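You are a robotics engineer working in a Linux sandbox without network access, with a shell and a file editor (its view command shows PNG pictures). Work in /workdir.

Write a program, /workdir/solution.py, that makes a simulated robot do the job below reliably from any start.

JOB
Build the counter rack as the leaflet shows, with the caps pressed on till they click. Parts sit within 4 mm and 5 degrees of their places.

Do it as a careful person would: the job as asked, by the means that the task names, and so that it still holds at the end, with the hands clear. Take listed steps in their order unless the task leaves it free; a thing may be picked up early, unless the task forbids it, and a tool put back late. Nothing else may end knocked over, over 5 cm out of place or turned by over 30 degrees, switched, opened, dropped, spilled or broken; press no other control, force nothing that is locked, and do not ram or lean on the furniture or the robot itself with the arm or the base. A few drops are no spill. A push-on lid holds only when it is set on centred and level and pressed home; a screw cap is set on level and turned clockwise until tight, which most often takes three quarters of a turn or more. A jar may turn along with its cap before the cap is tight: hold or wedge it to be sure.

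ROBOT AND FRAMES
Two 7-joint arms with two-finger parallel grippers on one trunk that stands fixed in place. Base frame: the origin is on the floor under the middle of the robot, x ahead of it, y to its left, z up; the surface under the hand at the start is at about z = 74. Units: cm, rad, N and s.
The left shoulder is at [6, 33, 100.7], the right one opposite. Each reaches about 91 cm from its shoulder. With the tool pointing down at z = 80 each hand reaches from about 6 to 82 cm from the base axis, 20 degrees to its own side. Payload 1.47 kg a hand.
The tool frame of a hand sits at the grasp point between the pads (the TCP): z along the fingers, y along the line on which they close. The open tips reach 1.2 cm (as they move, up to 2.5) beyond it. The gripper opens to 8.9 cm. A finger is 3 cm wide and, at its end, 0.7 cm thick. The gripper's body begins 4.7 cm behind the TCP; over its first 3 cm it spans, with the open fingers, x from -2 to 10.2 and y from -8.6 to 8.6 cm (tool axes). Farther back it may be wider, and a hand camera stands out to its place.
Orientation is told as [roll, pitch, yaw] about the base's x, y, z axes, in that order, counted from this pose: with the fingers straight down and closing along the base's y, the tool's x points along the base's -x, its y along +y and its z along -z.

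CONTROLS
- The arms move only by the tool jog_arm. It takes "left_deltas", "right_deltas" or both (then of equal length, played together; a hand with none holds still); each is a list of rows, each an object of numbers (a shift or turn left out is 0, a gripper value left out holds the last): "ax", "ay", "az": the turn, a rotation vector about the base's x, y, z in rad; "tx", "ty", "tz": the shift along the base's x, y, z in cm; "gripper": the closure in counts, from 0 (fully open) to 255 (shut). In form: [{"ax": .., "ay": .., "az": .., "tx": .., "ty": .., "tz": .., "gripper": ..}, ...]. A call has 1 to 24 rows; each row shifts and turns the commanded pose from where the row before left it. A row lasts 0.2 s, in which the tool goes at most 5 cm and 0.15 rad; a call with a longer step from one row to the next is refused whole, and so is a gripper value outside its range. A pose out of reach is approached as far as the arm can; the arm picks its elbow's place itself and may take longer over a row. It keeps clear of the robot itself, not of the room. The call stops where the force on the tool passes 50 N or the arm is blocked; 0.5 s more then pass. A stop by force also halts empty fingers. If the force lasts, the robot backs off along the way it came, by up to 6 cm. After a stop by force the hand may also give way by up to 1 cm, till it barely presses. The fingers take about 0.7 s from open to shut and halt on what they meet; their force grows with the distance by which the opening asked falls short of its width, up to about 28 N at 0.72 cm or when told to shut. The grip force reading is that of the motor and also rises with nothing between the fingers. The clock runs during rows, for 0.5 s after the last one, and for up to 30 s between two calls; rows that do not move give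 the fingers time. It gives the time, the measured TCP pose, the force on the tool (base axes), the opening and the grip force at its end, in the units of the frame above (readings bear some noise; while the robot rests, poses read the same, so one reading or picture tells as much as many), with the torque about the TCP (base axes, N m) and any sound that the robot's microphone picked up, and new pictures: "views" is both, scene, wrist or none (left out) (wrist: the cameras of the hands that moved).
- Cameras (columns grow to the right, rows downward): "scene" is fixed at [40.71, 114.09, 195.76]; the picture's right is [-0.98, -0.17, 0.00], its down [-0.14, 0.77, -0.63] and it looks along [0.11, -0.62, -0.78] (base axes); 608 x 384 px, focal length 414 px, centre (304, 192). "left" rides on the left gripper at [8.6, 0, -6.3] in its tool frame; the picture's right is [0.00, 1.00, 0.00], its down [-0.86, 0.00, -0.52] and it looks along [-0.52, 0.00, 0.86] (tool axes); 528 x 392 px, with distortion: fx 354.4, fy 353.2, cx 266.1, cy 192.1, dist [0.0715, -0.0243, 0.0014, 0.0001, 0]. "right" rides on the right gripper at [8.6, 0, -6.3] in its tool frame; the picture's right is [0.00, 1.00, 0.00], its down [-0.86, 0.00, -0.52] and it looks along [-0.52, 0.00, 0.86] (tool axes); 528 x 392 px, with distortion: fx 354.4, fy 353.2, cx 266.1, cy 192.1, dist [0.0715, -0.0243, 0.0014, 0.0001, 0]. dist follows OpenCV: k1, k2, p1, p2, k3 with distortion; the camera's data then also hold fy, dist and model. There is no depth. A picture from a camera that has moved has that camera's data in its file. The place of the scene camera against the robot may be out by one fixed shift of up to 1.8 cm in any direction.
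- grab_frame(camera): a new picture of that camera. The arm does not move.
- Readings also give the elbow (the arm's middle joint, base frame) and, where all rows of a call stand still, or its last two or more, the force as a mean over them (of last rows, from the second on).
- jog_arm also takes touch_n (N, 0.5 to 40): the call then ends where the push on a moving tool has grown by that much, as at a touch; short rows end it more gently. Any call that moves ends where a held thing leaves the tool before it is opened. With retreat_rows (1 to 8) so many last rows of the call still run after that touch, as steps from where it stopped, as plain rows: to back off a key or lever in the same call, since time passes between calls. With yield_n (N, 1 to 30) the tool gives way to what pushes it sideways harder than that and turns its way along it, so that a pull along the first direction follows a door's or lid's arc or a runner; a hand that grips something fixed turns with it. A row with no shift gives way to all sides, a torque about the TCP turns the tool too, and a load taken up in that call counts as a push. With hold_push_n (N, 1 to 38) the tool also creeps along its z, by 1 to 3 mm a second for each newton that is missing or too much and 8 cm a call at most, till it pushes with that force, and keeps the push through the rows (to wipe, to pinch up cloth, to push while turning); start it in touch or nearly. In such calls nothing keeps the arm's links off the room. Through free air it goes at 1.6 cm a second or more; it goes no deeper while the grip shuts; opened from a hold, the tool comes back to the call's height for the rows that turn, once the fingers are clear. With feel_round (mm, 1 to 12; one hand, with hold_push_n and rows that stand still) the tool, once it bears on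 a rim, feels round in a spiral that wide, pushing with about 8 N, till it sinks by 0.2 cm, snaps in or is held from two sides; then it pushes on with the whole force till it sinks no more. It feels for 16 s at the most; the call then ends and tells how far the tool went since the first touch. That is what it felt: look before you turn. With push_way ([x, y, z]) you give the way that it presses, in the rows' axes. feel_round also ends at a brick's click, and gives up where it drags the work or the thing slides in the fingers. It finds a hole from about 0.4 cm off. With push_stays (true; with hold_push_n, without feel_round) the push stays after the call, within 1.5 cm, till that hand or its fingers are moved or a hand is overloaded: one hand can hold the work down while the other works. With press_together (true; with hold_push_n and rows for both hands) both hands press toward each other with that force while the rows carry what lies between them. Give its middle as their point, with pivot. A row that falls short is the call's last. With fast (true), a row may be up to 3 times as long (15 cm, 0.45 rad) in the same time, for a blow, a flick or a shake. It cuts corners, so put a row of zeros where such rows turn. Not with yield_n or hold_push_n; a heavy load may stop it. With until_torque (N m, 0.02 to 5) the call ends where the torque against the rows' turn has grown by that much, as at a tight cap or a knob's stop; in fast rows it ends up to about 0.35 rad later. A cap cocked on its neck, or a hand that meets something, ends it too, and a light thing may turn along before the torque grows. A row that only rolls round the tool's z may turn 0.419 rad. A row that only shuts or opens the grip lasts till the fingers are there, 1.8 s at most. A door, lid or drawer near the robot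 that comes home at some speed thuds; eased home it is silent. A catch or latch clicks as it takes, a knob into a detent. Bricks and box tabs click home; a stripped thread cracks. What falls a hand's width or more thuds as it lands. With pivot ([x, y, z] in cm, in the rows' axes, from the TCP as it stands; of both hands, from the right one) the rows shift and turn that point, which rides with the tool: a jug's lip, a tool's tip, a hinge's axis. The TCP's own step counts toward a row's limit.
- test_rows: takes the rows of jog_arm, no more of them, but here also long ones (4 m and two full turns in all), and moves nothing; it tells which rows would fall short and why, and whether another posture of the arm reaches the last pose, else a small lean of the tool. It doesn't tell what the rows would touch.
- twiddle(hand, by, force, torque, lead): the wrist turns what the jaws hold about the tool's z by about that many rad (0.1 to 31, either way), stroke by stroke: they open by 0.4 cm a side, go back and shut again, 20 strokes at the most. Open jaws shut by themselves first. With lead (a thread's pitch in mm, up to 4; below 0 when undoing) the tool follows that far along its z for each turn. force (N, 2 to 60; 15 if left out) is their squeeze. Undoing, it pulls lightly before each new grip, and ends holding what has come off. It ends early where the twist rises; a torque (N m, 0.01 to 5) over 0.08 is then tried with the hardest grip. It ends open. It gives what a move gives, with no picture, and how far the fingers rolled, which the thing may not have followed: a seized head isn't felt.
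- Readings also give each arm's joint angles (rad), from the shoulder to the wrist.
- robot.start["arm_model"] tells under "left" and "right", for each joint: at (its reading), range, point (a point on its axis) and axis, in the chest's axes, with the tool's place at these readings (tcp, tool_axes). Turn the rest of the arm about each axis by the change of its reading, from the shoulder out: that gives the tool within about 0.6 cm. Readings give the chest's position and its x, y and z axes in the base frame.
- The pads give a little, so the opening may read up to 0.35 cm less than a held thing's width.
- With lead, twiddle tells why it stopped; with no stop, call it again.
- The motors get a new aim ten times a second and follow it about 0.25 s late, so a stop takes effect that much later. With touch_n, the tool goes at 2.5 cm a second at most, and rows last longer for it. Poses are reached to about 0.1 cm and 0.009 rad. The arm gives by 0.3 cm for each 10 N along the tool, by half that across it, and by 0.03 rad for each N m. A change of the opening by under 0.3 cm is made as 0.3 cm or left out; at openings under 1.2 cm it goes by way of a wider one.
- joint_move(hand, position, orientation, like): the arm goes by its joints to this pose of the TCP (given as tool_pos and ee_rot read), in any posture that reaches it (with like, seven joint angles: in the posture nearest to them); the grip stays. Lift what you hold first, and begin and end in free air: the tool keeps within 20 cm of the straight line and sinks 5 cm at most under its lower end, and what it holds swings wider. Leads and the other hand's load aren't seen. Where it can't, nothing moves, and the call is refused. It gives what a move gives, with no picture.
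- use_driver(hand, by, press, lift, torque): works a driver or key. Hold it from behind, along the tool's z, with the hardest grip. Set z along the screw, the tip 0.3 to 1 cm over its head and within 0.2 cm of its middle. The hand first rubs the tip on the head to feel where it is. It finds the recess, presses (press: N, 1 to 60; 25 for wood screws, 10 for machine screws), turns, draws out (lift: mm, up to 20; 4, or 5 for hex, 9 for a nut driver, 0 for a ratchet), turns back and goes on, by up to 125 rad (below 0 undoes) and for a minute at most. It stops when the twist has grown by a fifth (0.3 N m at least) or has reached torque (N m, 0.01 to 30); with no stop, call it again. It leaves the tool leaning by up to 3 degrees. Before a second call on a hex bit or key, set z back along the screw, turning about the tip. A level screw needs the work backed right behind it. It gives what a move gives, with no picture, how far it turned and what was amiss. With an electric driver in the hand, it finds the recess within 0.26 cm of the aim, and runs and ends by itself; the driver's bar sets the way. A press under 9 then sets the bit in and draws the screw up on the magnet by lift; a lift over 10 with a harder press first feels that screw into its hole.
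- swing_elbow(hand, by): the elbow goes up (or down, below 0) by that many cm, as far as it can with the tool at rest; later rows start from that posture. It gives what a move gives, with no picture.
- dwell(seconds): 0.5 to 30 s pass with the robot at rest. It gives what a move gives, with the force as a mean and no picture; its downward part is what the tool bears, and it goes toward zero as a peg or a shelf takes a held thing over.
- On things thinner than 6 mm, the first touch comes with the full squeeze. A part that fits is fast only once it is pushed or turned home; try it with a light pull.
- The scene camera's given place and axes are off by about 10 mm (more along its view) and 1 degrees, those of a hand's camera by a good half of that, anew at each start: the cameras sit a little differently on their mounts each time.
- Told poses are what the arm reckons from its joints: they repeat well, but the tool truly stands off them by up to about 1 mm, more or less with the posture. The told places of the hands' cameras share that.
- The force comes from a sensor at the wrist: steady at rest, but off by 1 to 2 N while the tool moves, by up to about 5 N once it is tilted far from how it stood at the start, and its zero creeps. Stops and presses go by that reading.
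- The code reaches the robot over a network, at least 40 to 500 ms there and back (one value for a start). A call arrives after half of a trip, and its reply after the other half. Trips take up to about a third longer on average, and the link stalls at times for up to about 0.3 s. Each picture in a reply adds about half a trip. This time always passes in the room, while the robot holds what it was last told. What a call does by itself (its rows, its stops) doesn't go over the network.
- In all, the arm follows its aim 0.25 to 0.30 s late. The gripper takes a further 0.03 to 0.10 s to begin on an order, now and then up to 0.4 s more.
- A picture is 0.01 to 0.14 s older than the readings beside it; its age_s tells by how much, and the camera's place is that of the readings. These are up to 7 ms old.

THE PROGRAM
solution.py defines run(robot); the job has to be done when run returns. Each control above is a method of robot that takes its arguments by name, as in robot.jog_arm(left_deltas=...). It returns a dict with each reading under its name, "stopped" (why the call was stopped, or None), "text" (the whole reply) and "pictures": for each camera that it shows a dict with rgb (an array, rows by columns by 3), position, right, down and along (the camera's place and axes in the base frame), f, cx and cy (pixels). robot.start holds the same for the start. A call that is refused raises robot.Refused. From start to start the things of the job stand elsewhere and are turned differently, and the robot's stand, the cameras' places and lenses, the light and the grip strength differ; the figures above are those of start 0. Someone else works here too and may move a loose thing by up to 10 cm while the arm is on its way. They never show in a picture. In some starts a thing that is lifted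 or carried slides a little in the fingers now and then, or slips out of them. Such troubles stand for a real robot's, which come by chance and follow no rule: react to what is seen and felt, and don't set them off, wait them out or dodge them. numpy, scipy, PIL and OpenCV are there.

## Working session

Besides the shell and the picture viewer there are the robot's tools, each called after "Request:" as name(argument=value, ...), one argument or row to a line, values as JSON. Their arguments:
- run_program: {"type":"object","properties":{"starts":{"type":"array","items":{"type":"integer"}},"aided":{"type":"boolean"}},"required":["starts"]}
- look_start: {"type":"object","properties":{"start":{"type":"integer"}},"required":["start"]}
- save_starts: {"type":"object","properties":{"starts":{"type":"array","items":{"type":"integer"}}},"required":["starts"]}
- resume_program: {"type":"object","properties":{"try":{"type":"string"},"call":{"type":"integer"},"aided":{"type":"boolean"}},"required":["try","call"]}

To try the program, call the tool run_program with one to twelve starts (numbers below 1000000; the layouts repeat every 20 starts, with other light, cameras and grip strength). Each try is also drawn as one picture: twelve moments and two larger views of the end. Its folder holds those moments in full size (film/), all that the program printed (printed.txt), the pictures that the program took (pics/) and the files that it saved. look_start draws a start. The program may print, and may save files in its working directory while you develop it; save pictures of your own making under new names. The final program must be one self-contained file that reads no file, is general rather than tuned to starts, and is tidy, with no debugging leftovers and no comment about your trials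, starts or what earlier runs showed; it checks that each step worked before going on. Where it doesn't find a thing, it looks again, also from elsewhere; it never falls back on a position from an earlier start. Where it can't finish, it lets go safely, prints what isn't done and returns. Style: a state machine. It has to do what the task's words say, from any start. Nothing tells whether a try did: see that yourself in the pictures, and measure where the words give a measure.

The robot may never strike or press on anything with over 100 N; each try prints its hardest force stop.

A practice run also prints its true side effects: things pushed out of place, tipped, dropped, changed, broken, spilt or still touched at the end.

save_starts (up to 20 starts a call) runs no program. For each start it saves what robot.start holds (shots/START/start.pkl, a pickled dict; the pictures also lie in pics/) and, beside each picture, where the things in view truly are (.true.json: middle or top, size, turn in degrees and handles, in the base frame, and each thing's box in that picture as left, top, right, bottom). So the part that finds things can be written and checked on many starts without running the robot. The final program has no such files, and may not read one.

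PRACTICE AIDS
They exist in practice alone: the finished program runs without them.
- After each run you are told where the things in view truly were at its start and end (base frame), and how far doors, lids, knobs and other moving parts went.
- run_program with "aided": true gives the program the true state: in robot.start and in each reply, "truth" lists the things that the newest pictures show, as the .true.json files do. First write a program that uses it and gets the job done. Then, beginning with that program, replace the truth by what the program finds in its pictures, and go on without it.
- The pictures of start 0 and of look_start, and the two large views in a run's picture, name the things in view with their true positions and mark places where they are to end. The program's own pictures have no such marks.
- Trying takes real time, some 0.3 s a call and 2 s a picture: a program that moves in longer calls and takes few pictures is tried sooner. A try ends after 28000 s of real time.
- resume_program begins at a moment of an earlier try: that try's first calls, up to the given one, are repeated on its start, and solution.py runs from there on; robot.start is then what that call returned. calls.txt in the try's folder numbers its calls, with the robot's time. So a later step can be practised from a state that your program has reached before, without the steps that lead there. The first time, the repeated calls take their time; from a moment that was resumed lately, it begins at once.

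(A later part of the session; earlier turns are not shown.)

```bash
cd /workdir; ls; wc -l dev/src/*.py; cat dev/drops.py; cat dev/log.py; cat dev/sl
```

```text
dev
pics
runs
shots
solution.py
start0
tmp
    19 dev/src/00_head.py
    91 dev/src/10_geometry.py
   111 dev/src/20_kinematics.py
   171 dev/src/30_parts.py
    26 dev/src/35_hand.py
   112 dev/src/40_camera.py
   178 dev/src/45_fit.py
   141 dev/src/50_collision.py
   252 dev/src/52_detect.py
   144 dev/src/55_motion.py
   258 dev/src/60_robot.py
    82 dev/src/62_grasps.py
   178 dev/src/64_places.py
   237 dev/src/66_routes.py
   251 dev/src/70_sight.py
   234 dev/src/72_skills.py
   300 dev/src/80_machine.py
  2785 total
_DROP = {UPRIGHT: 0.2, BEAM: 0.3, DECK: 0.6, CAP: 0.25}
_rng = []
_ms = Arm.move_straight
def _dropping(self, goal, longest):
    if not _rng: _rng.append(np.random.default_rng(int(abs(self.cell.robot.start["right_tool_pos"][0]) * 1000 + _tm.time()) % 100000))
    rng = _rng[0]
    if self.load and _NOW["t"] < _LIMIT - 900:
        end = self.kinematics.forward(goal)
        if rng.random() < _DROP[self.load.shape] * norm(end[:3, 3] - self.tool[:3, 3]) / 60:
            _ms(self, self.joints + rng.uniform(0, .9) * (goal - self.joints), longest)
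            way = end[:3, 3] - self.tool[:3, 3]; way = unit(way) * min(norm(way), 6) / 4
            row = dict(zip(ROW_KEYS, map(float, way))); part = self.load
            _log("DROP", part.shape.name, part.centre, part.frame[2, :3])
            self.load = None
            self.play_rows([row, dict(row, gripper=int(255 * (1 - (self.opening + 0.8) / FULL_OPENING))), row, row, {}, {}])
            self.set_opening(0.0)
            self.load = part
            raise Lost(part, "slipped out of the fingers (test)")
    return _ms(self, goal, longest)
Arm.move_straight = _dropping
_pr = print
def print(*a, **k):
    s = " ".join(map(str, a))
    if not s.endswith(("is in.", "has clicked.")): _pr(s)
# ---- development logging (not part of the final program)
import pickle as _pk, time as _tm, functools as _ft, os as _os
np.set_printoptions(precision=2, suppress=True, linewidth=200)
_LOG = None
_MOVES = open("moves.pkl", "wb")
_NOW = {"t": 0.0, "n": 0}
def _log(*a):
    global _LOG
    _LOG = _LOG or open("log.txt", "w")
    print(f"[{_NOW['n']} {_NOW['t']:.0f}s]", *a, file=_LOG, flush=True)
_call = Cell.call
def _logged_call(self, control, **kw):
    real = self.robot
    class Spy:
        Refused = real.Refused
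        def __getattr__(s, name):
            def f(**k):
                if name == "joint_move":
                    arm = self.arms[k["hand"] == "right"]
                    mv = dict(n=_NOW["n"] + 1, h=k["hand"], q0=arm.joints, like=np.array(k["like"]), other=arm.other.joints, load=arm.load and (arm.load.shape.name, arm.grip),
                              opening=(arm.opening, arm.other.opening), t0=_NOW["t"], cpu=_tm.process_time() - _NOW.get("cpu", 0), parts=[(q.shape.name, q.frame) for q in self.parts])
                try: r = getattr(real, name)(**k)
                except real.Refused as e:
                    if name == "joint_move": _pk.dump(dict(mv, q1=None, text=str(e)), _MOVES); _MOVES.flush()
                    _log("    REFUSED", name, str(e)[:90]); raise
                _NOW["cpu"] = _tm.process_time()
                if name == "joint_move":
                    q1 = np.array(r[k["hand"] + "_joint angles"])
                    _pk.dump(dict(mv, q1=q1, t1=r["t"], text=r["text"]), _MOVES); _MOVES.flush()
                    if np.abs(q1 - mv["like"]).max() > 0.25: _log("    OTHER POSTURE", mv["q0"], mv["like"], q1)
                _NOW["n"] += 1
                _NOW["t"] = r.get("t", _NOW["t"]); _NOW["last"] = r
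                if name == "grab_frame": _NOW["pic"] = r
                else:
                    h = k.get("hand") or ("left" if "left_deltas" in k else "right")
                    rows = k.get(h + "_deltas", [])
                    tot = np.array([sum(x.get(q, 0) for x in rows) for q in ROW_KEYS])
                    extra = [l for l in r["text"].split("\n") if not l.startswith(("left_", "right_", "chest", "t:", "stopped")) and "joints allow" not in l]
                    what = "G%d" % rows[0]["gripper"] if rows and "gripper" in rows[0] else "push%g" % k["hold_push_n"] if "hold_push_n" in k else tot if rows else ""
                    _log("   ", "jog" if rows else "move", h[0].upper(), what, "->", np.array(r[h + "_tool_pos"]), "F", np.array(r[h + "_contact_force"]), "op", r[h + "_opening"], "STOP " + str(r["stopped"])[:(28 if "changed by" in str(r["stopped"]) else 300)] if r["stopped"] else "", "|".join(extra)[:400])
                return r
            return f
    self.robot = Spy()
    try: return _call(self, control, **kw)
    finally: self.robot = real
Cell.call = _logged_call
def _beliefs(cell):
    return dict(parts=[(q.shape.name, q.frame, q.done) for q in cell.parts],
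                arms={a.name: dict(tool=a.tool, opening=a.opening, joints=a.joints, grip=a.grip, load=cell.parts.index(a.load) if a.load else None,
                                   pinch=a.pinch, way_back=a.way_back, error=a.camera.error, tone=a.camera.table_tone) for a in cell.arms})
_look = Arm.look
def _logged_look(self):
    v = _look(self)
    r = _NOW["pic"]; p = dict(r["pictures"][self.name])
    _os.makedirs("rec", exist_ok=True)
    v.number = _NOW["n"]
    _pk.dump(dict(h=self.name, pic=p, blockers=v.blockers, truth=r.get("truth"), error=self.camera.error, tone=self.camera.table_tone, **_beliefs(self.cell)), open(f"rec/{_NOW['n']}.pkl", "wb"))
    _NOW.setdefault("truths", []).append(r.get("truth") or []); del _NOW["truths"][:-3]
    return v
Arm.look = _logged_look
_NAMES = {"rack upright": UPRIGHT, "rack beam": BEAM, "rack deck": DECK, "upright cap": CAP, "rack plinth": PLINTH}
def _err(part):
    T = [t for ts in _NOW.get("truths", [])[::-1] for t in ts if _NAMES.get(t["name"]) is part.shape]
    if not T: return ""
    c = apply(part.frame, part.shape.bounds.mean(1))
    t = min(T, key=lambda t: round(norm(c - t["centre"]) / 1.5))
    return f"err {c - t['centre']} tilt {math.acos(min(1, abs(part.frame[2, 2]))) / DEG:.1f}/{t['tilt']}"
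def _delta(a, b):
    s, w = difference(a, b); return f"{s} {(w / DEG).round(1)}"
def _wrap(name, before=None, after=None):
    f = globals()[name]
    @_ft.wraps(f)
    def g(*a, **k):
        memo = before(*a, **k) if before else None
        r = f(*a, **k)
        if after: after(memo, r, *a, **k)
        return r
    globals()[name] = g
def _nums(views): return [v.number for v in views]
_wrap("best_fit", after=lambda m, r, *a, **k: _NOW.update(fit=r))
_wrap("refit", after=lambda m, r, cell, part, views, *a: r.support > 0.33 or _log("  faint", part.shape.name, part.centre, _nums(views), "sup %.2f n %d" % r[1:3], "GONE" * int(is_gone(r))))
_wrap("right_way_up", after=lambda m, r, views, shape, frame, b: r is frame or _log("  cap flipped", apply(r, CAP.middle), _nums(views), r[2, :3]))
_wrap("press_home", lambda place, p: _log("  press", p.arm.name, place.name, place.part.centre, "cost %.1f" % p.cost, "z", p.offset[:3, 2], "lean %.0f" % (math.asin(p.offset[2, 0]) / DEG)))
_wrap("sight_rack", after=lambda m, r, cell, views, wanted: len(wanted) == 1 and _log("  rack", wanted[0].centre, _err(wanted[0])))
_wrap("sight_loose", lambda arm, part: part.frame, lambda m, r, arm, part: _log("  loose", part.shape.name, _delta(m, part.frame), "sup %.2f n %d" % _NOW["fit"][1:3], _err(part)))
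_wrap("sight_load", lambda arm, v, o: arm.load.frame, lambda m, r, arm, v, o: _log("  load", _nums(v), o.number, _delta(m, arm.load.frame), "sup %.2f n %d" % _NOW["fit"][1:3]))
_wrap("sight_work", lambda arm, *a: arm.load.frame, lambda m, r, arm, pts, bearers=(), *a: _log("  work", _delta(m, arm.load.frame), _err(arm.load), *[_err(b) for b in bearers[:1]]))
_wrap("sight_seated", after=lambda m, r, cell, place, views: _log("  seated", _nums(views), _delta(place.goal(), place.part.frame), "misfit %.2f" % r, _err(place.part)))
_wrap("take_up", lambda p: _log("  pick", p.arm.name, p.part.shape.name, p.part.centre, "cost %.1f" % p.cost, "at", p.tool[:3, 3], "z", p.tool[:3, 2], "y", p.tool[:3, 1], p.width))
_wrap("hand_over", lambda g, tool, w, q: _log("  handover from", g.name, "at", tool[:3, 3], "z", tool[:3, 2], "y", tool[:3, 1]))
_wrap("put_in", lambda arm, place, plan, **k: _log("  put", arm.name, place.name, place.goal()[:3, 3], "cost %.1f drop %.1f" % (plan.cost, plan.drop), "z", (place.goal() @ plan.symmetry @ inverse(arm.grip))[:3, 2]))
_wrap("take_stock", lambda cell, *a: list(cell.parts), lambda m, r, cell, views, *a: _log("  stock", _nums(views)[::len(views) - 1], *[f"{p.shape.name[0]}{p.centre.round(1)}{'' if p.frame[2, 2] > .99 else p.frame[2, :3].round(1)}" for p in cell.parts if p not in m]))
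for _c in (Placing, Plugging, SettingDown):
    def _mk(f):
        def g(self):
            h = self.height; r = f(self); _log("  settle", bool(r), "height %.2f -> %.2f" % (h, self.height), "to end", _delta(self.part.frame, self.end)); return r
        return g
    _c.settle = _mk(_c.settle)
for _s in State:
    if _s is not State.END:
        def _mk(f, nm):
            def g(self):
                _log(nm, "cpu %.0f" % _tm.process_time()); _NOW["job"] = self
                _os.makedirs("snap", exist_ok=True)
                if not _os.path.exists(f"snap/{_NOW['n']}.pkl"):
                    _pk.dump(dict(places=[self.cell.parts.index(p.part) if p.part else None for p in self.places], lost=[(q.shape.name, q.frame, self.cell.parts.index(q) if q in self.cell.parts else None) for q in self.lost],
                                  unsure=self.unsure, clearing=self.clearing, **_beliefs(self.cell)), open(f"snap/{_NOW['n']}.pkl", "wb"))
                try: return f(self)
                except (Setback, Lost) as e:
                    _log("!!", nm, e, "sup %.2f n %d" % tuple(_NOW.get("fit", [0, 0, 0])[1:3])); raise
            return g
        setattr(Job, _s.name.lower(), _mk(getattr(Job, _s.name.lower()), _s.name))
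#!/bin/bash
# short log: sl RUN FROM TO [width] [regex to leave out]
awk -v a=$2 -v b=$3 '{n=substr($1,2)+0; if(n>=a&&n<=b)print}' /workdir/runs/$1/log.txt | grep -v "\] ROUTE\|\] CHOOSE\|\] PICK\|\] INSERT\|\] RECOVER\|\] HAND_OVER\|\] SET_DOWN" | grep -v -E "${5:-zzzz}" | sed -e 's/  */ /g' -e 's/\[ /[/g' -e 's/-0\.\([] ]\)/0\1/g' -e 's/0\.\([] ]\)/0\1/g' -e 's/ \]/]/g' -e 's/\([[ -]\)0\./\1./g' -e 's/ 0 0 0\]/]/' -e 's/^\[\([0-9]*\) [0-9]*s\]/\1/' | cut -c1-${4:-190}
```

```bash
cd /workdir; cat dev/src/80_machine.py
```

```text
# --------------------------------------------------------------------------------------
# The state machine
# --------------------------------------------------------------------------------------

PATIENCE, MOST_PRESSES, MOST_INSPECTIONS = 70, 6, 3


class State(Enum):
    SURVEY = auto()
    CHOOSE = auto()
    PICK = auto()
    ROUTE = auto()
    HAND_OVER = auto()
    INSERT = auto()
    PRESS = auto()
    SET_DOWN = auto()
    RECOVER = auto()
    INSPECT = auto()
    GIVE_UP = auto()
    LET_GO = auto()
    LEAVE = auto()
    END = auto()


AFTER_TROUBLE = {State.GIVE_UP: State.LET_GO, State.LET_GO: State.LEAVE, State.LEAVE: State.END}


class Job:
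    """Each state is a method that does its work and returns the next state.

    Trouble leads to RECOVER. Unrest counts the troubles since the last part went in, and makes the
    plans vary; after PATIENCE states in which no part has gone in, the job is given up.
    """

    def __init__(self, robot):
        self.cell = Cell(robot)
        self.places, self.lost, self.cleared, self.reserved, self.stranded = [], [], [], [], {}
        self.pick_plan = self.handover = self.plan = None
        self.clearing, self.unsure = False, True
        self.idle = self.unrest = self.searches = self.inspections = 0

    def run(self, state=State.SURVEY):
        while state is not State.END:
            self.idle += 1
            if self.idle == PATIENCE:
                state = State.GIVE_UP
            try:
                state = getattr(self, state.name.lower())()
            except (Setback, Lost) as trouble:
                print(f"{state.name}: {trouble}")
                self.unrest += 1
                if isinstance(trouble, Lost):
                    self.doubt(trouble.part)
                state = AFTER_TROUBLE.get(state, State.RECOVER)

    # What the states ask about the job

    @property
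    def place(self):
        """The first place that is still empty."""
        return next((place for place in self.places if not place.part), None)

    @property
    def unclicked(self):
        return [place for place in self.places if place.shape is CAP and place.part and not place.clicked]

    @property
    def to_press(self):
        return next((place for place in self.unclicked if place.presses < MOST_PRESSES), None)

    @property
    def carrier(self):
        return next((arm for arm in self.cell.arms if arm.load), None)

    def loose(self, *shapes):
        held = [arm.load for arm in self.cell.arms]
        return [part for part in self.cell.parts if part.shape in shapes and not part.done and part not in held]

    def rack_to_come(self, shape):
        """The parts that will have been added by the time that the last one of this shape is in."""
        last = max(number for number, place in enumerate(self.places) if place.shape is shape)
        return [Part(place.shape, place.goal()) for place in self.places[:last + 1] if not place.part]

    def is_stranded(self, part):
        """Whether the growing rack would put the part out of reach."""
        if part not in self.stranded:
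            gone = self.loose(UPRIGHT, part.shape) if part.shape is not CAP else self.loose(*RESTS)
            self.stranded[part] = not np.isfinite(best_pick(self.cell, part, None, gone, self.rack_to_come(part.shape)).cost)
        return self.stranded[part]

    def plan_clearing(self, part):
        """Plans to move the part to a free spot, or first another that is in its way; false if neither can be done."""
        if part in self.cleared:
            return False
        self.pick_plan, self.clearing, self.reserved = best_pick(self.cell, part, unrest=self.unrest), True, []
        if not np.isfinite(self.pick_plan.cost):
            others = [other for other in self.loose(*RESTS) if other is not part and other not in self.cleared]
            in_the_way, self.reserved = obstructions(self.cell, part, others)
            picks = (best_pick(self.cell, other, unrest=self.unrest) for other in in_the_way)
            self.pick_plan = next((pick for pick in picks if np.isfinite(pick.cost)), None)
        return self.pick_plan is not None

    # Keeping track of the parts

    def doubt(self, part):
        """Notes that a part has to be looked for. Unless it has been dropped, it is kept clear of till then."""
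        self.unsure = True
        if part.shape is not PLINTH and part not in self.lost:
            self.lost.append(part)
        for arm in self.cell.arms:
            if arm.load is part:
                arm.load = None
                self.strike_off([part])

    def strike_off(self, parts):
        self.cell.parts = [part for part in self.cell.parts if part not in parts]

    def look_about(self):
        """Pictures of the whole table and of the spots where parts were lost, taken from safely high up."""
        cell = self.cell
        for arm in cell.arms if self.places else ():
            park(arm)
        self.strike_off([part for part in self.lost if not part.done])
        cell.unseen = [UNSEEN]
        try:
            views = tour(cell, 8.0 if self.unrest else 0.0)
            for part in self.lost[-2:]:
                views += look_round(cell, part.centre if part.done else np.r_[part.centre[:2], TABLE], 3)
        finally:
            cell.unseen = []
        return views

    def locate_rack(self, views):
        """Finds the plinth, unless it is seen where it was. Whatever is not seen to be gone from it goes with it."""
        cell = self.cell
        if not self.places:
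            cell.parts.append(Part(PLINTH, find_plinth(cell, views), done=True))
            self.places = rack_places(cell.rack[0])
        elif not still_there(cell, plinth := cell.rack[0], views):
            frames = find_plinth(cell, views) @ PLINTH.symmetry
            plinth.frame = max(frames, key=lambda frame: frame[:3, 0] @ plinth.frame[:3, 0])
            self.stranded.clear()
        for place in self.places:
            if place.part:
                place.fill(place.part)
        gone = sight_rack(cell, views, [part for part in self.lost if part.done])
        self.strike_off(gone)
        for place in self.places:
            if place.part in gone:
                place.vacate()

    def adopt(self):
        """Counts as placed the parts that have been found sitting in an empty place."""
        for place in self.places:
            for part, symmetry in itertools.product(self.loose(place.shape), place.shape.symmetry):
                if not place.part and place.misfit(part.frame @ symmetry, place.goal()) < SEATED:
                    place.fill(part)

    # The states

    def survey(self):
        cell, views = self.cell, self.look_about()
        self.locate_rack(views)
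        self.strike_off([part for part in self.loose(*INVENTORY) if not still_there(cell, part, views)])
        take_stock(cell, views, self.lost)
        self.adopt()
        self.lost = [part for part in self.lost if not part.done and missing(cell, part.shape)]
        unfound = [shape.name for shape in INVENTORY if missing(cell, shape)]
        self.searches = self.searches + 1 if unfound else 0
        if self.searches % 3:
            raise Setback(f"not yet found: {', '.join(unfound)}")
        self.unsure = False
        for arm in cell.arms:
            arm.camera.doubt = 0.03
        return State.ROUTE if self.carrier else State.CHOOSE

    def choose(self):
        cell, place = self.cell, self.place
        if self.to_press:
            return State.PRESS
        if not place:
            return State.INSPECT
        candidates = self.loose(place.shape)
        if not candidates:
            return State.SURVEY if self.searches < 6 else State.GIVE_UP
        stranded = sorted(filter(self.is_stranded, self.loose(*RESTS)), key=lambda part: part in candidates)
        urgent = [stranded.pop()] if stranded and stranded[-1] in candidates else []
        if any(self.plan_clearing(part) for part in stranded):
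            return State.PICK
        onward = onward_costs(cell, place)
        if not any(np.isfinite(costs).any() for costs in onward.values()):
            near_by = sorted(self.loose(*RESTS), key=lambda part: norm(part.centre - place.goal()[:3, 3]))
            if any(self.plan_clearing(part) for part in near_by):
                return State.PICK
            raise Setback(f"there is no way in for the {place.name}")
        for parts in (urgent, candidates):
            picks = [best_pick(cell, part, onward, unrest=self.unrest) for part in parts]
            if any(np.isfinite(pick.cost) for pick in picks):
                self.pick_plan, self.clearing, self.reserved = min(picks, key=lambda pick: pick.cost), False, []
                return State.PICK
            if any(self.plan_clearing(part) for part in parts):
                return State.PICK
        raise Lost(candidates[0], "is out of reach")

    def pick(self):
        take_up(self.pick_plan)
        self.stranded.pop(self.pick_plan.part, None)
        self.cleared += [self.pick_plan.part] * self.clearing
        return State.ROUTE

    def route(self):
        arm = self.carrier
        if self.clearing or arm.load.shape is not self.place.shape:
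            return State.SET_DOWN
        self.plan = plan_placing(arm, [self.place])[0]
        direct = np.inf if is_askew(arm) else self.plan.cost
        if direct > HANDOVER_COST + 3.0 and arm.load.shape in (UPRIGHT, BEAM):
            self.handover = plan_handover(arm, onward_costs(self.cell, self.place), direct - 2.0, self.unrest)
            if self.handover:
                return State.HAND_OVER
        return State.INSERT if np.isfinite(direct) else State.SET_DOWN

    def hand_over(self):
        hand_over(self.carrier, *self.handover[1:])
        return State.ROUTE

    def insert(self):
        place, self.cell.click_heard = self.place, False
        put_in(self.carrier, place, self.plan, wary=self.unrest > 0)
        print(f"The {place.name} is in.")
        self.idle, self.unrest, self.cleared = 0, 0, []
        return State.CHOOSE

    def press(self):
        place = self.to_press
        place.presses += 1
        plan = plan_press(self.cell, place.part, self.unrest)
        if not np.isfinite(plan.cost):
            raise Setback(f"the {place.name} cannot be pressed")
        press_home(place, plan)
        print(f"The {place.name} has clicked.")
        self.idle = self.unrest = 0
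        return State.CHOOSE

    def set_down(self):
        arm = self.carrier
        shape = arm.load.shape
        onward = onward_costs(self.cell, self.place) if shape is self.place.shape and not self.clearing else None
        put_in(arm, *plan_set_down(arm, self.rack_to_come(shape), onward, self.reserved))
        return State.CHOOSE

    def recover(self):
        for arm in self.cell.arms:
            arm.withdraw()
        self.unsure |= self.unrest % 3 == 0
        self.clearing ^= self.unrest % 4 == 0
        return State.SURVEY if self.unsure else State.ROUTE if self.carrier else State.CHOOSE

    def inspect(self):
        """Looks the finished rack over from all round."""
        cell = self.cell
        self.inspections += 1
        views = look_round(cell, cell.rack[0].centre + 14 * Z, 4, elevations=(30, 65))
        gone = sight_rack(cell, views, cell.rack)
        if gone and self.inspections < MOST_INSPECTIONS:
            raise Lost(gone[-1], "is not to be seen in the rack")
        faults = [f"the {place.name} does not seem to sit right" for place in self.places
                  if place.part in gone or place.misfit(place.part.frame, place.goal()) > SEATED]
        faults += [f"the {place.name} has not clicked" for place in self.unclicked]
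        print(f"Not done: {', '.join(faults)}." if faults else "The rack is built.")
        return State.LEAVE

    def give_up(self):
        undone = [place.name for place in self.places if not place.part or place in self.unclicked]
        print(f"Not done: {', '.join(undone or ['the last look' if self.places else 'the whole rack'])}.")
        for arm in self.cell.arms:
            arm.withdraw()
        if self.carrier:
            put_in(self.carrier, *plan_set_down(self.carrier))
        return State.LEAVE

    def let_go(self):
        """Where the load cannot be taken to a free spot, it is lowered onto what is below."""
        for arm in self.cell.arms:
            arm.withdraw()
            if arm.load:
                arm.advance(raised(arm.aim, TABLE - arm.tool[2, 3]))
                arm.let_go(FINGER_ROOM)
                arm.withdraw()
        return State.LEAVE

    def leave(self):
        for arm in self.cell.arms:
            arm.withdraw()
            park(arm)
        return State.END


def run(robot):
    Job(robot).run()
```

```bash
cd /workdir; for d in runs/023_*; do cp $d/printed.txt $d/log.txt; echo "== $d"; grep -E "DROP|!!|stock|GIVE_UP|Not done|clicked|is in" $d/log.txt | sed -e 's/  */ /g' | cut -c1-170 | head -60; done | head -230
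```

```text
== runs/023_start0
[27 44s] stock [3, 27] d[69.8 32.2 75.4] d[ 54. -42.3 75.4] b[ 67.7 -20.9 75.1] b[ 67.5 -28.8 75.1] b[ 66.6 -15.4 75.1] b[ 68.9 -24.6 75.1] h[64.6 51.9 75.5] l[ 91.6 -26.
[67 156s] !! INSERT the upright has slid in the fingers sup 0.39 n 287
[210 434s] DROP beam [ 49.91 -10.37 89.12] [ 0.13 -0.68 0.72]
[212 438s] !! INSERT the beam slipped out of the fingers (test) sup 0.61 n 214
[250 500s] stock [218, 250] b[ 51. -11.3 74.7][-0. 1. -0.]
[377 752s] !! INSERT the deck has slid in the fingers sup 0.63 n 155
[465 919s] !! INSERT the lower deck does not go in sup 0.60 n 170
[630 1229s] DROP beam [ 73.19 -16.62 100.47] [0.02 0.17 0.99]
[632 1233s] !! INSERT the beam slipped out of the fingers (test) sup 0.70 n 70
[668 1297s] stock [637, 668] b[ 74.6 -16.5 74.7][ 0. -1. -0.]
[678 1324s] DROP beam [ 71.01 -25.76 95.23] [-0.13 -0.95 -0.27]
[680 1327s] !! INSERT the beam slipped out of the fingers (test) sup 0.65 n 87
[719 1393s] stock [684, 719] b[ 71.8 -27. 75.1]
[772 1500s] !! INSERT the deck slipped out of the fingers sup 0.57 n 61
[808 1562s] stock [778, 808] d[64.1 41.1 75.4]
[817 1584s] !! INSERT the deck slipped out of the fingers sup 0.66 n 101
[848 1635s] stock [822, 848] d[72.5 33.7 75.4]
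[857 1658s] DROP deck [ 72.98 11.23 102.96] [-0.03 0.01 1. ]
[859 1661s] !! INSERT the deck slipped out of the fingers (test) sup 0.60 n 57
[897 1727s] stock [867, 897]
[897 1727s] !! SURVEY not yet found: deck sup 0.19 n 564
[937 1819s] stock [902, 937]
[937 1819s] !! SURVEY not yet found: deck sup 0.24 n 640
[974 1896s] stock [941, 974]
[1010 1977s] stock [979, 1010]
[1010 1977s] !! SURVEY not yet found: deck sup 0.28 n 829
[1045 2062s] stock [1014, 1045]
[1045 2062s] !! SURVEY not yet found: deck sup 0.22 n 131
[1085 2148s] stock [1049, 1085]
[1085 2148s] GIVE_UP cpu 310
Not done: upper deck, cap of the far left upright, cap of the far right upright, cap of the near left upright, cap of the near right upright.
== runs/023_start1
[27 39s] stock [3, 27] d[ 62.8 -51. 75.4] d[67.8 28.2 75.4] b[ 64.4 -29.2 75.1] b[ 70.2 -23.8 75.1] b[ 61.1 -34.6 75.1] b[38.1 -2.9 75.1] h[65.7 42.9 75.5] l[ 89.6 -32.4 
[67 136s] DROP upright [72.57 16.96 96.06] [0.02 0. 1. ]
[69 140s] !! INSERT the upright slipped out of the fingers (test) sup 0.75 n 188
[106 183s] stock [75, 106]
[106 183s] !! SURVEY not yet found: upright sup 0.20 n 221
[149 263s] stock [111, 149]
[149 263s] !! SURVEY not yet found: upright sup 0.24 n 509
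[184 328s] stock [154, 184]
[188 348s] !! PICK the upright is no longer where it was sup 0.16 n 91
[232 414s] stock [194, 232] u[88.5 51.4 76.4][-1. -0. -0.] u[75.2 59.3 75. ][-0. 1. 0.]
[360 661s] DROP upright [78.55 44.21 84.26] [-0.23 0.93 0.27]
[362 664s] !! INSERT the upright slipped out of the fingers (test) sup 0.84 n 157
[394 706s] stock [367, 394] u[79.8 46.3 75. ][-0. 1. 0.]
[402 731s] DROP upright [ 72.54 7.82 120.36] [-0.29 0.3 0.91]
[404 734s] !! INSERT the upright slipped out of the fingers (test) sup 0.79 n 81
[446 782s] stock [409, 446] u[77.4 -4.7 75.3][ 0.4 -0.9 0. ]
[446 782s] !! CHOOSE the upright is out of reach sup 0.75 n 1255
[490 852s] stock [450, 490] u[77.3 -4.7 75.3][ 0.4 -0.9 -0. ]
[490 852s] !! CHOOSE the upright is out of reach sup 0.71 n 1129
[529 910s] stock [498, 529] u[77.3 -4.7 75.3][ 0.4 -0.9 -0. ]
[529 910s] !! CHOOSE the upright is out of reach sup 0.73 n 1088
[562 960s] stock [533, 562] u[77.4 -4.7 75.3][ 0.4 -0.9 0. ]
[562 960s] !! CHOOSE the upright is out of reach sup 0.74 n 944
[593 1001s] stock [566, 593] u[77.3 -4.7 75.3][ 0.4 -0.9 0. ]
[593 1001s] !! CHOOSE the upright is out of reach sup 0.75 n 1113
[636 1055s] stock [597, 636] u[77.4 -4.7 75.3][ 0.4 -0.9 0. ]
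[636 1055s] !! CHOOSE the upright is out of reach sup 0.74 n 1162
[673 1108s] stock [640, 673] u[77.4 -4.7 75.3][ 0.4 -0.9 0. ]
[673 1108s] !! CHOOSE the upright is out of reach sup 0.73 n 1217
[722 1179s] stock [677, 722] u[77.4 -4.7 75.3][ 0.4 -0.9 0. ]
[722 1179s] !! CHOOSE the upright is out of reach sup 0.71 n 1119
[773 1241s] stock [729, 773] u[77.4 -4.7 75.3][ 0.4 -0.9 0. ]
[773 1241s] !! CHOOSE the upright is out of reach sup 0.73 n 1152
[805 1291s] stock [777, 805] u[77.4 -4.6 75.3][ 0.4 -0.9 0. ]
[805 1291s] !! CHOOSE the upright is out of reach sup 0.71 n 1139
[837 1336s] stock [809, 837] u[77.4 -4.6 75.3][ 0.4 -0.9 0. ]
[837 1336s] !! CHOOSE the upright is out of reach sup 0.71 n 1238
[869 1382s] stock [841, 869] u[77.4 -4.7 75.3][ 0.4 -0.9 0. ]
[869 1382s] !! CHOOSE the upright is out of reach sup 0.74 n 916
[914 1441s] stock [873, 914] u[77.4 -4.7 75.3][ 0.4 -0.9 0. ]
[914 1441s] !! CHOOSE the upright is out of reach sup 0.72 n 910
[949 1492s] stock [918, 949] u[77.4 -4.6 75.3][ 0.4 -0.9 -0. ]
[949 1492s] !! CHOOSE the upright is out of reach sup 0.71 n 1269
[991 1550s] stock [953, 991] u[77.4 -4.6 75.3][ 0.4 -0.9 0. ]
[991 1550s] !! CHOOSE the upright is out of reach sup 0.73 n 1149
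[1028 1603s] stock [995, 1028] u[77.4 -4.7 75.3][ 0.4 -0.9 0. ]
[1028 1603s] !! CHOOSE the upright is out of reach sup 0.73 n 1158
[1062 1659s] stock [1032, 1062] u[77.4 -4.7 75.3][ 0.4 -0.9 -0. ]
[1062 1659s] !! CHOOSE the upright is out of reach sup 0.73 n 1127
[1111 1727s] stock [1066, 1111] u[77.4 -4.7 75.3][ 0.4 -0.9 -0. ]
[1111 1727s] !! CHOOSE the upright is out of reach sup 0.72 n 1161
[1154 1784s] stock [1117, 1154] u[77.4 -4.6 75.3][ 0.4 -0.9 0. ]
[1154 1784s] !! CHOOSE the upright is out of reach sup 0.72 n 1248
[1196 1845s] stock [1159, 1196] u[77.3 -4.7 75.3][ 0.4 -0.9 0. ]
[1196 1845s] GIVE_UP cpu 262
Not done: near right upright, lower far beam, lower near beam, lower deck, upper far beam, upper near beam, upper deck, cap of the far left upright, cap of the far right 
== runs/023_start13
[26 40s] stock [3, 26] d[69. 19.3 75.4] d[ 51.1 -59.2 75.4] b[ 64.1 -35.1 75.1] b[ 62.9 -45.9 75.1] b[ 63.9 -39.6 75.1] b[ 42.1 -32.2 75.1] h[65.5 33.1 75.5] l[ 87.3 -44.
[102 244s] DROP upright [61.95 24.59 98.73] [-0.07 0.05 1. ]
[104 248s] !! INSERT the upright slipped out of the fingers (test) sup 0.38 n 128
[146 314s] stock [109, 146] u[65.4 9.3 77.7][-1. 0. -0.]
[421 852s] DROP beam [ 66.92 -37.87 83.33] [-0.02 -0.05 1. ]
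[423 855s] !! INSERT the beam slipped out of the fingers (test) sup 0.78 n 79
[459 917s] stock [429, 459] b[ 67.4 -37. 75.1]
[459 917s] !! CHOOSE the beam is out of reach sup 0.69 n 423
[503 998s] stock [464, 503] b[ 64.1 -35.1 75.1]
[503 998s] !! CHOOSE the beam is out of reach sup 0.66 n 507
[543 1066s] stock [510, 543] b[ 67.4 -37. 75.1]
[543 1066s] !! CHOOSE the beam is out of reach sup 0.67 n 516
[581 1134s] stock [547, 581] b[ 64. -35. 75.1]
[581 1134s] !! CHOOSE the beam is out of reach sup 0.70 n 433
[612 1196s] stock [586, 612] b[ 67.4 -37. 75.1]
[612 1196s] !! CHOOSE the beam is out of reach sup 0.69 n 360
[650 1264s] stock [616, 650] b[ 64.1 -35. 75.1]
[650 1264s] !! CHOOSE the beam is out of reach sup 0.64 n 573
[689 1333s] stock [654, 689] b[ 67.4 -37. 75.1]
[689 1333s] !! CHOOSE the beam is out of reach sup 0.70 n 474
[733 1409s] stock [699, 733] b[ 64.1 -35. 75.1]
[733 1409s] !! CHOOSE the beam is out of reach sup 0.72 n 432
[770 1477s] stock [738, 770] b[ 67.4 -37. 75.1]
[770 1477s] !! CHOOSE the beam is out of reach sup 0.65 n 444
[812 1546s] stock [775, 812] b[ 64. -35. 75.1]
[812 1546s] !! CHOOSE the beam is out of reach sup 0.64 n 537
[860 1628s] stock [818, 860] b[ 67.4 -37. 75.1]
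[860 1628s] !! CHOOSE the beam is out of reach sup 0.69 n 460
[907 1713s] stock [867, 907] b[ 64. -35.1 75.1]
[907 1713s] !! CHOOSE the beam is out of reach sup 0.69 n 454
[959 1800s] stock [912, 959] b[ 67.4 -37. 75.1]
[959 1800s] !! CHOOSE the beam is out of reach sup 0.68 n 392
[996 1865s] stock [965, 996] b[ 64.1 -35. 75.1]
[996 1865s] !! CHOOSE the beam is out of reach sup 0.64 n 509
[1025 1916s] stock [1001, 1025] b[ 67.5 -37. 75.1]
[1025 1916s] !! CHOOSE the beam is out of reach sup 0.68 n 318
[1066 1978s] stock [1029, 1066] b[ 64. -35. 75.1]
[1066 1978s] !! CHOOSE the beam is out of reach sup 0.71 n 369
[1115 2061s] stock [1077, 1115] b[ 67.4 -37. 75.1]
[1115 2061s] !! CHOOSE the beam is out of reach sup 0.69 n 405
[1146 2121s] stock [1120, 1146] b[ 64. -35. 75.1]
[1146 2121s] !! CHOOSE the beam is out of reach sup 0.70 n 419
[1181 2180s] stock [1150, 1181] b[ 67.4 -37. 75.1]
[1181 2180s] !! CHOOSE the beam is out of reach sup 0.68 n 452
[1221 2250s] stock [1187, 1221] b[ 64.1 -35.1 75.1]
[1221 2250s] !! CHOOSE the beam is out of reach sup 0.68 n 505
[1253 2311s] stock [1228, 1253] b[ 67.4 -37. 75.1]
[1253 2311s] !! CHOOSE the beam is out of reach sup 0.71 n 365
[1289 2369s] stock [1257, 1289] b[ 64. -35. 75.1]
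[1289 2369s] GIVE_UP cpu 256
Not done: upper far beam, upper near beam, upper deck, cap of the far left upright, cap of the far right upright, cap of the near left upright, cap of the near right upri
== runs/023_start2
[27 47s] stock [3, 27] d[ 45.8 -48.2 75.4] d[64.8 31.6 75.4] b[ 66.4 -19.8 75.1] b[ 55.6 -30.5 75.1] b[ 65.2 -25.2 75.1] b[ 36.1 -11.8 75.1] h[66. 49.6 75.5] l[ 89.7 -21.
[215 483s] DROP beam [ 59.99 -12.56 101.75] [-0.04 -0.06 1. ]
[217 486s] !! INSERT the beam slipped out of the fingers (test) sup 0.67 n 90
[262 561s] stock [222, 262] b[ 66.6 -21.4 74.7][0. 1. 0.] b[ 48.3 -15.8 74.7][0. 1. 0.] c[43.9 -4. 74.9][ 0. 0. -1.]
[320 694s] DROP deck [ 56. -44.2 90.75] [0.05 0.03 1. ]
[322 697s] !! INSERT the deck slipped out of the fingers (test) sup 0.49 n 45
[374 776s] stock [329, 374] d[ 58. -41.1 75.4]
[460 944s] !! PICK the beam has been shifted sup 0.65 n 82
[499 1013s] stock [464, 499] b[ 49.6 -15.6 74.7][ 0. 1. -0.]
[591 1219s] DROP deck [ 66.85 15.29 102.41] [-0.06 -0.01 1. ]
[593 1223s] !! INSERT the deck slipped out of the fingers (test) sup 0.52 n 102
[630 1297s] stock [599, 630]
[630 1297s] !! SURVEY not yet found: deck sup 0.17 n 639
[672 1386s] stock [634, 672] d[66. 13. 96.5][-0.2 -0.1 -1. ]
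[672 1386s] !! CHOOSE the deck is out of reach sup 0.50 n 864
[707 1469s] stock [679, 707] d[66. 13. 96.5][-0.2 -0.1 -1. ]
[707 1469s] !! CHOOSE the deck is out of reach sup 0.57 n 754
[748 1543s] stock [711, 748] d[66. 13. 96.6][-0.2 -0.1 -1. ]
[748 1543s] !! CHOOSE the deck is out of reach sup 0.42 n 533
[780 1611s] stock [752, 780] d[66. 13. 96.5][-0.2 -0.1 -1. ]
[780 1611s] !! CHOOSE the deck is out of reach sup 0.51 n 677
[811 1668s] stock [784, 811] d[66. 13. 96.5][-0.2 -0.1 -1. ]
[811 1668s] !! CHOOSE the deck is out of reach sup 0.53 n 649
[844 1734s] stock [815, 844] d[66. 13. 96.5][-0.2 -0.1 -1. ]
[844 1734s] !! CHOOSE the deck is out of reach sup 0.53 n 452
[880 1799s] stock [848, 880] d[66. 13. 96.5][-0.2 -0.1 -1. ]
[880 1799s] !! CHOOSE the deck is out of reach sup 0.50 n 713
[916 1870s] stock [884, 916] d[66. 13. 96.5][-0.2 -0.1 -1. ]
[916 1870s] !! CHOOSE the deck is out of reach sup 0.51 n 842
[957 1944s] stock [920, 957] d[66. 13. 96.5][-0.2 -0.1 -1. ]
[957 1944s] !! CHOOSE the deck is out of reach sup 0.49 n 835
[995 2011s] stock [961, 995] d[66. 13. 96.5][-0.2 -0.1 -1. ]
[995 2011s] !! CHOOSE the deck is out of reach sup 0.54 n 631
[1034 2083s] stock [999, 1034] d[66. 13. 96.5][-0.2 -0.1 -1. ]
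[1034 2083s] !! CHOOSE the deck is out of reach sup 0.47 n 786
[1075 2151s] stock [1038, 1075] d[66. 13. 96.5][-0.2 -0.1 -1. ]
[1075 2151s] !! CHOOSE the deck is out of reach sup 0.48 n 679
[1116 2229s] stock [1080, 1116] d[66. 13. 96.5][-0.2 -0.1 -1. ]
[1116 2229s] !! CHOOSE the deck is out of reach sup 0.54 n 726
[1164 2315s] stock [1120, 1164] d[66. 13. 96.4][-0.2 -0.1 -1. ]
[1164 2315s] !! CHOOSE the deck is out of reach sup 0.47 n 901
[1210 2389s] stock [1170, 1210] d[66. 13. 96.5][-0.2 -0.1 -1. ]
[1210 2389s] !! CHOOSE the deck is out of reach sup 0.50 n 752
[1251 2462s] stock [1214, 1251] d[66. 13. 96.5][-0.2 -0.1 -1. ]
[1251 2462s] !! CHOOSE the deck is out of reach sup 0.50 n 665
[1295 2546s] stock [1256, 1295] d[66. 13. 96.5][-0.2 -0.1 -1. ]
[1295 2546s] !! CHOOSE the deck is out of reach sup 0.52 n 825
[1342 2628s] stock [1299, 1342] d[65.9 13. 96.5][-0.2 -0.1 -1. ]
[1342 2628s] !! CHOOSE the deck is out of reach sup 0.49 n 796
[1384 2706s] stock [1347, 1384] d[66. 13. 96.5][-0.2 -0.1 -1. ]
[1384 2706s] !! CHOOSE the deck is out of reach sup 0.48 n 806
[1417 2767s] stock [1388, 1417] d[66. 12.9 96.5][-0.2 -0.1 -1. ]
[1417 2767s] !! CHOOSE the deck is out of reach sup 0.51 n 727
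[1463 2853s] stock [1421, 1463] d[66. 13. 96.5][-0.2 -0.1 -1. ]
[1463 2853s] !! CHOOSE the deck is out of reach sup 0.52 n 904
[1463 2853s] GIVE_UP cpu 239
Not done: upper deck, cap of the far left upright, cap of the far right upright, cap of the near left upright, cap of the near right upright.
== runs/023_start4
[28 43s] stock [3, 28] d[74.6 16. 75.4] d[ 52. -56.6 75.4] b[ 63.4 -40.5 75.1] b[ 59.8 -44.7 75.1] b[ 58.2 -30.6 75.1] b[ 63.7 -36.5 75.1] h[65.6 33. 75.5] l[ 87.7 -45.5 
[36 88s] !! PICK the right hand did not get hold of the cap sup 0.86 n 16
[40 94s] !! PICK the cap is no longer where it was sup 0.01 n 16
[73 155s] stock [44, 73] c[46.2 7.4 74.9]
[232 464s] !! INSERT the beam slipped out of the fingers sup 0.71 n 90
[279 534s] stock [238, 279] b[ 59.7 -44.9 75.1]
[379 748s] DROP deck [ 65.32 -20.35 104.95] [ 0.01 -0. 1. ]
[381 752s] !! INSERT the deck slipped out of the fingers (test) sup 0.73 n 104
[420 814s] stock [385, 420] d[74.6 16. 75.4]
[420 814s] !! CHOOSE the deck is out of reach sup 0.71 n 412
[462 887s] stock [427, 462] d[ 62.5 -19.3 82.8][ 0. -1. 0.]
[514 1002s] !! PICK the deck slipped out of the fingers sup 0.56 n 52
[546 1052s] stock [520, 546] d[49.7 51.8 75.4]
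[823 1577s] GIVE_UP cpu 176
Not done: lower deck, upper far beam, upper near beam, upper deck, cap of the far left upright, cap of the far right upright, cap of the near left upright, cap of the nea
== runs/023_start5
[27 40s] stock [3, 27] d[68.4 26.6 75.4] d[ 64.1 -52.5 75.4] b[ 64.7 -20.3 75.1] b[ 57.2 -30.3 75.1] b[ 64.5 -25. 75.1] b[ 55.1 -36.1 75.1] h[64.6 47.4 75.5] l[ 90.3 -24.
[194 356s] DROP beam [ 57. -22.51 92.73] [0.21 0.13 0.97]
[196 359s] !! HAND_OVER the beam slipped out of the fingers (test) sup 0.66 n 80
[236 424s] stock [201, 236] b[ 57.2 -33.8 74.7][-0. -1. -0.] c[ 43.6 -19.6 74.9][-0. 0. -1.]
[245 457s] DROP beam [ 56.49 -19.55 94.5 ] [0.39 0.06 0.92]
[247 460s] !! HAND_OVER the beam slipped out of the fingers (test) sup 0.72 n 125
[283 509s] stock [251, 283] b[ 55.2 -18. 76.5][-0.2 1. -0.1]
[405 757s] DROP deck [ 64.5 -51.85 80.44] [ 0. -0. 1.]
[407 760s] !! INSERT the deck slipped out of the fingers (test) sup 0.70 n 109
[439 811s] stock [412, 439] d[ 65.4 -50.7 75.4]
[515 940s] !! CHOOSE the beam is out of reach sup 0.66 n 139
[557 1002s] stock [519, 557] b[ 55. -36.2 75.1]
[557 1002s] !! CHOOSE the beam is out of reach sup 0.62 n 441
[604 1068s] stock [563, 604] b[ 57.4 -33.9 74.7][-0. -1. -0.]
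```

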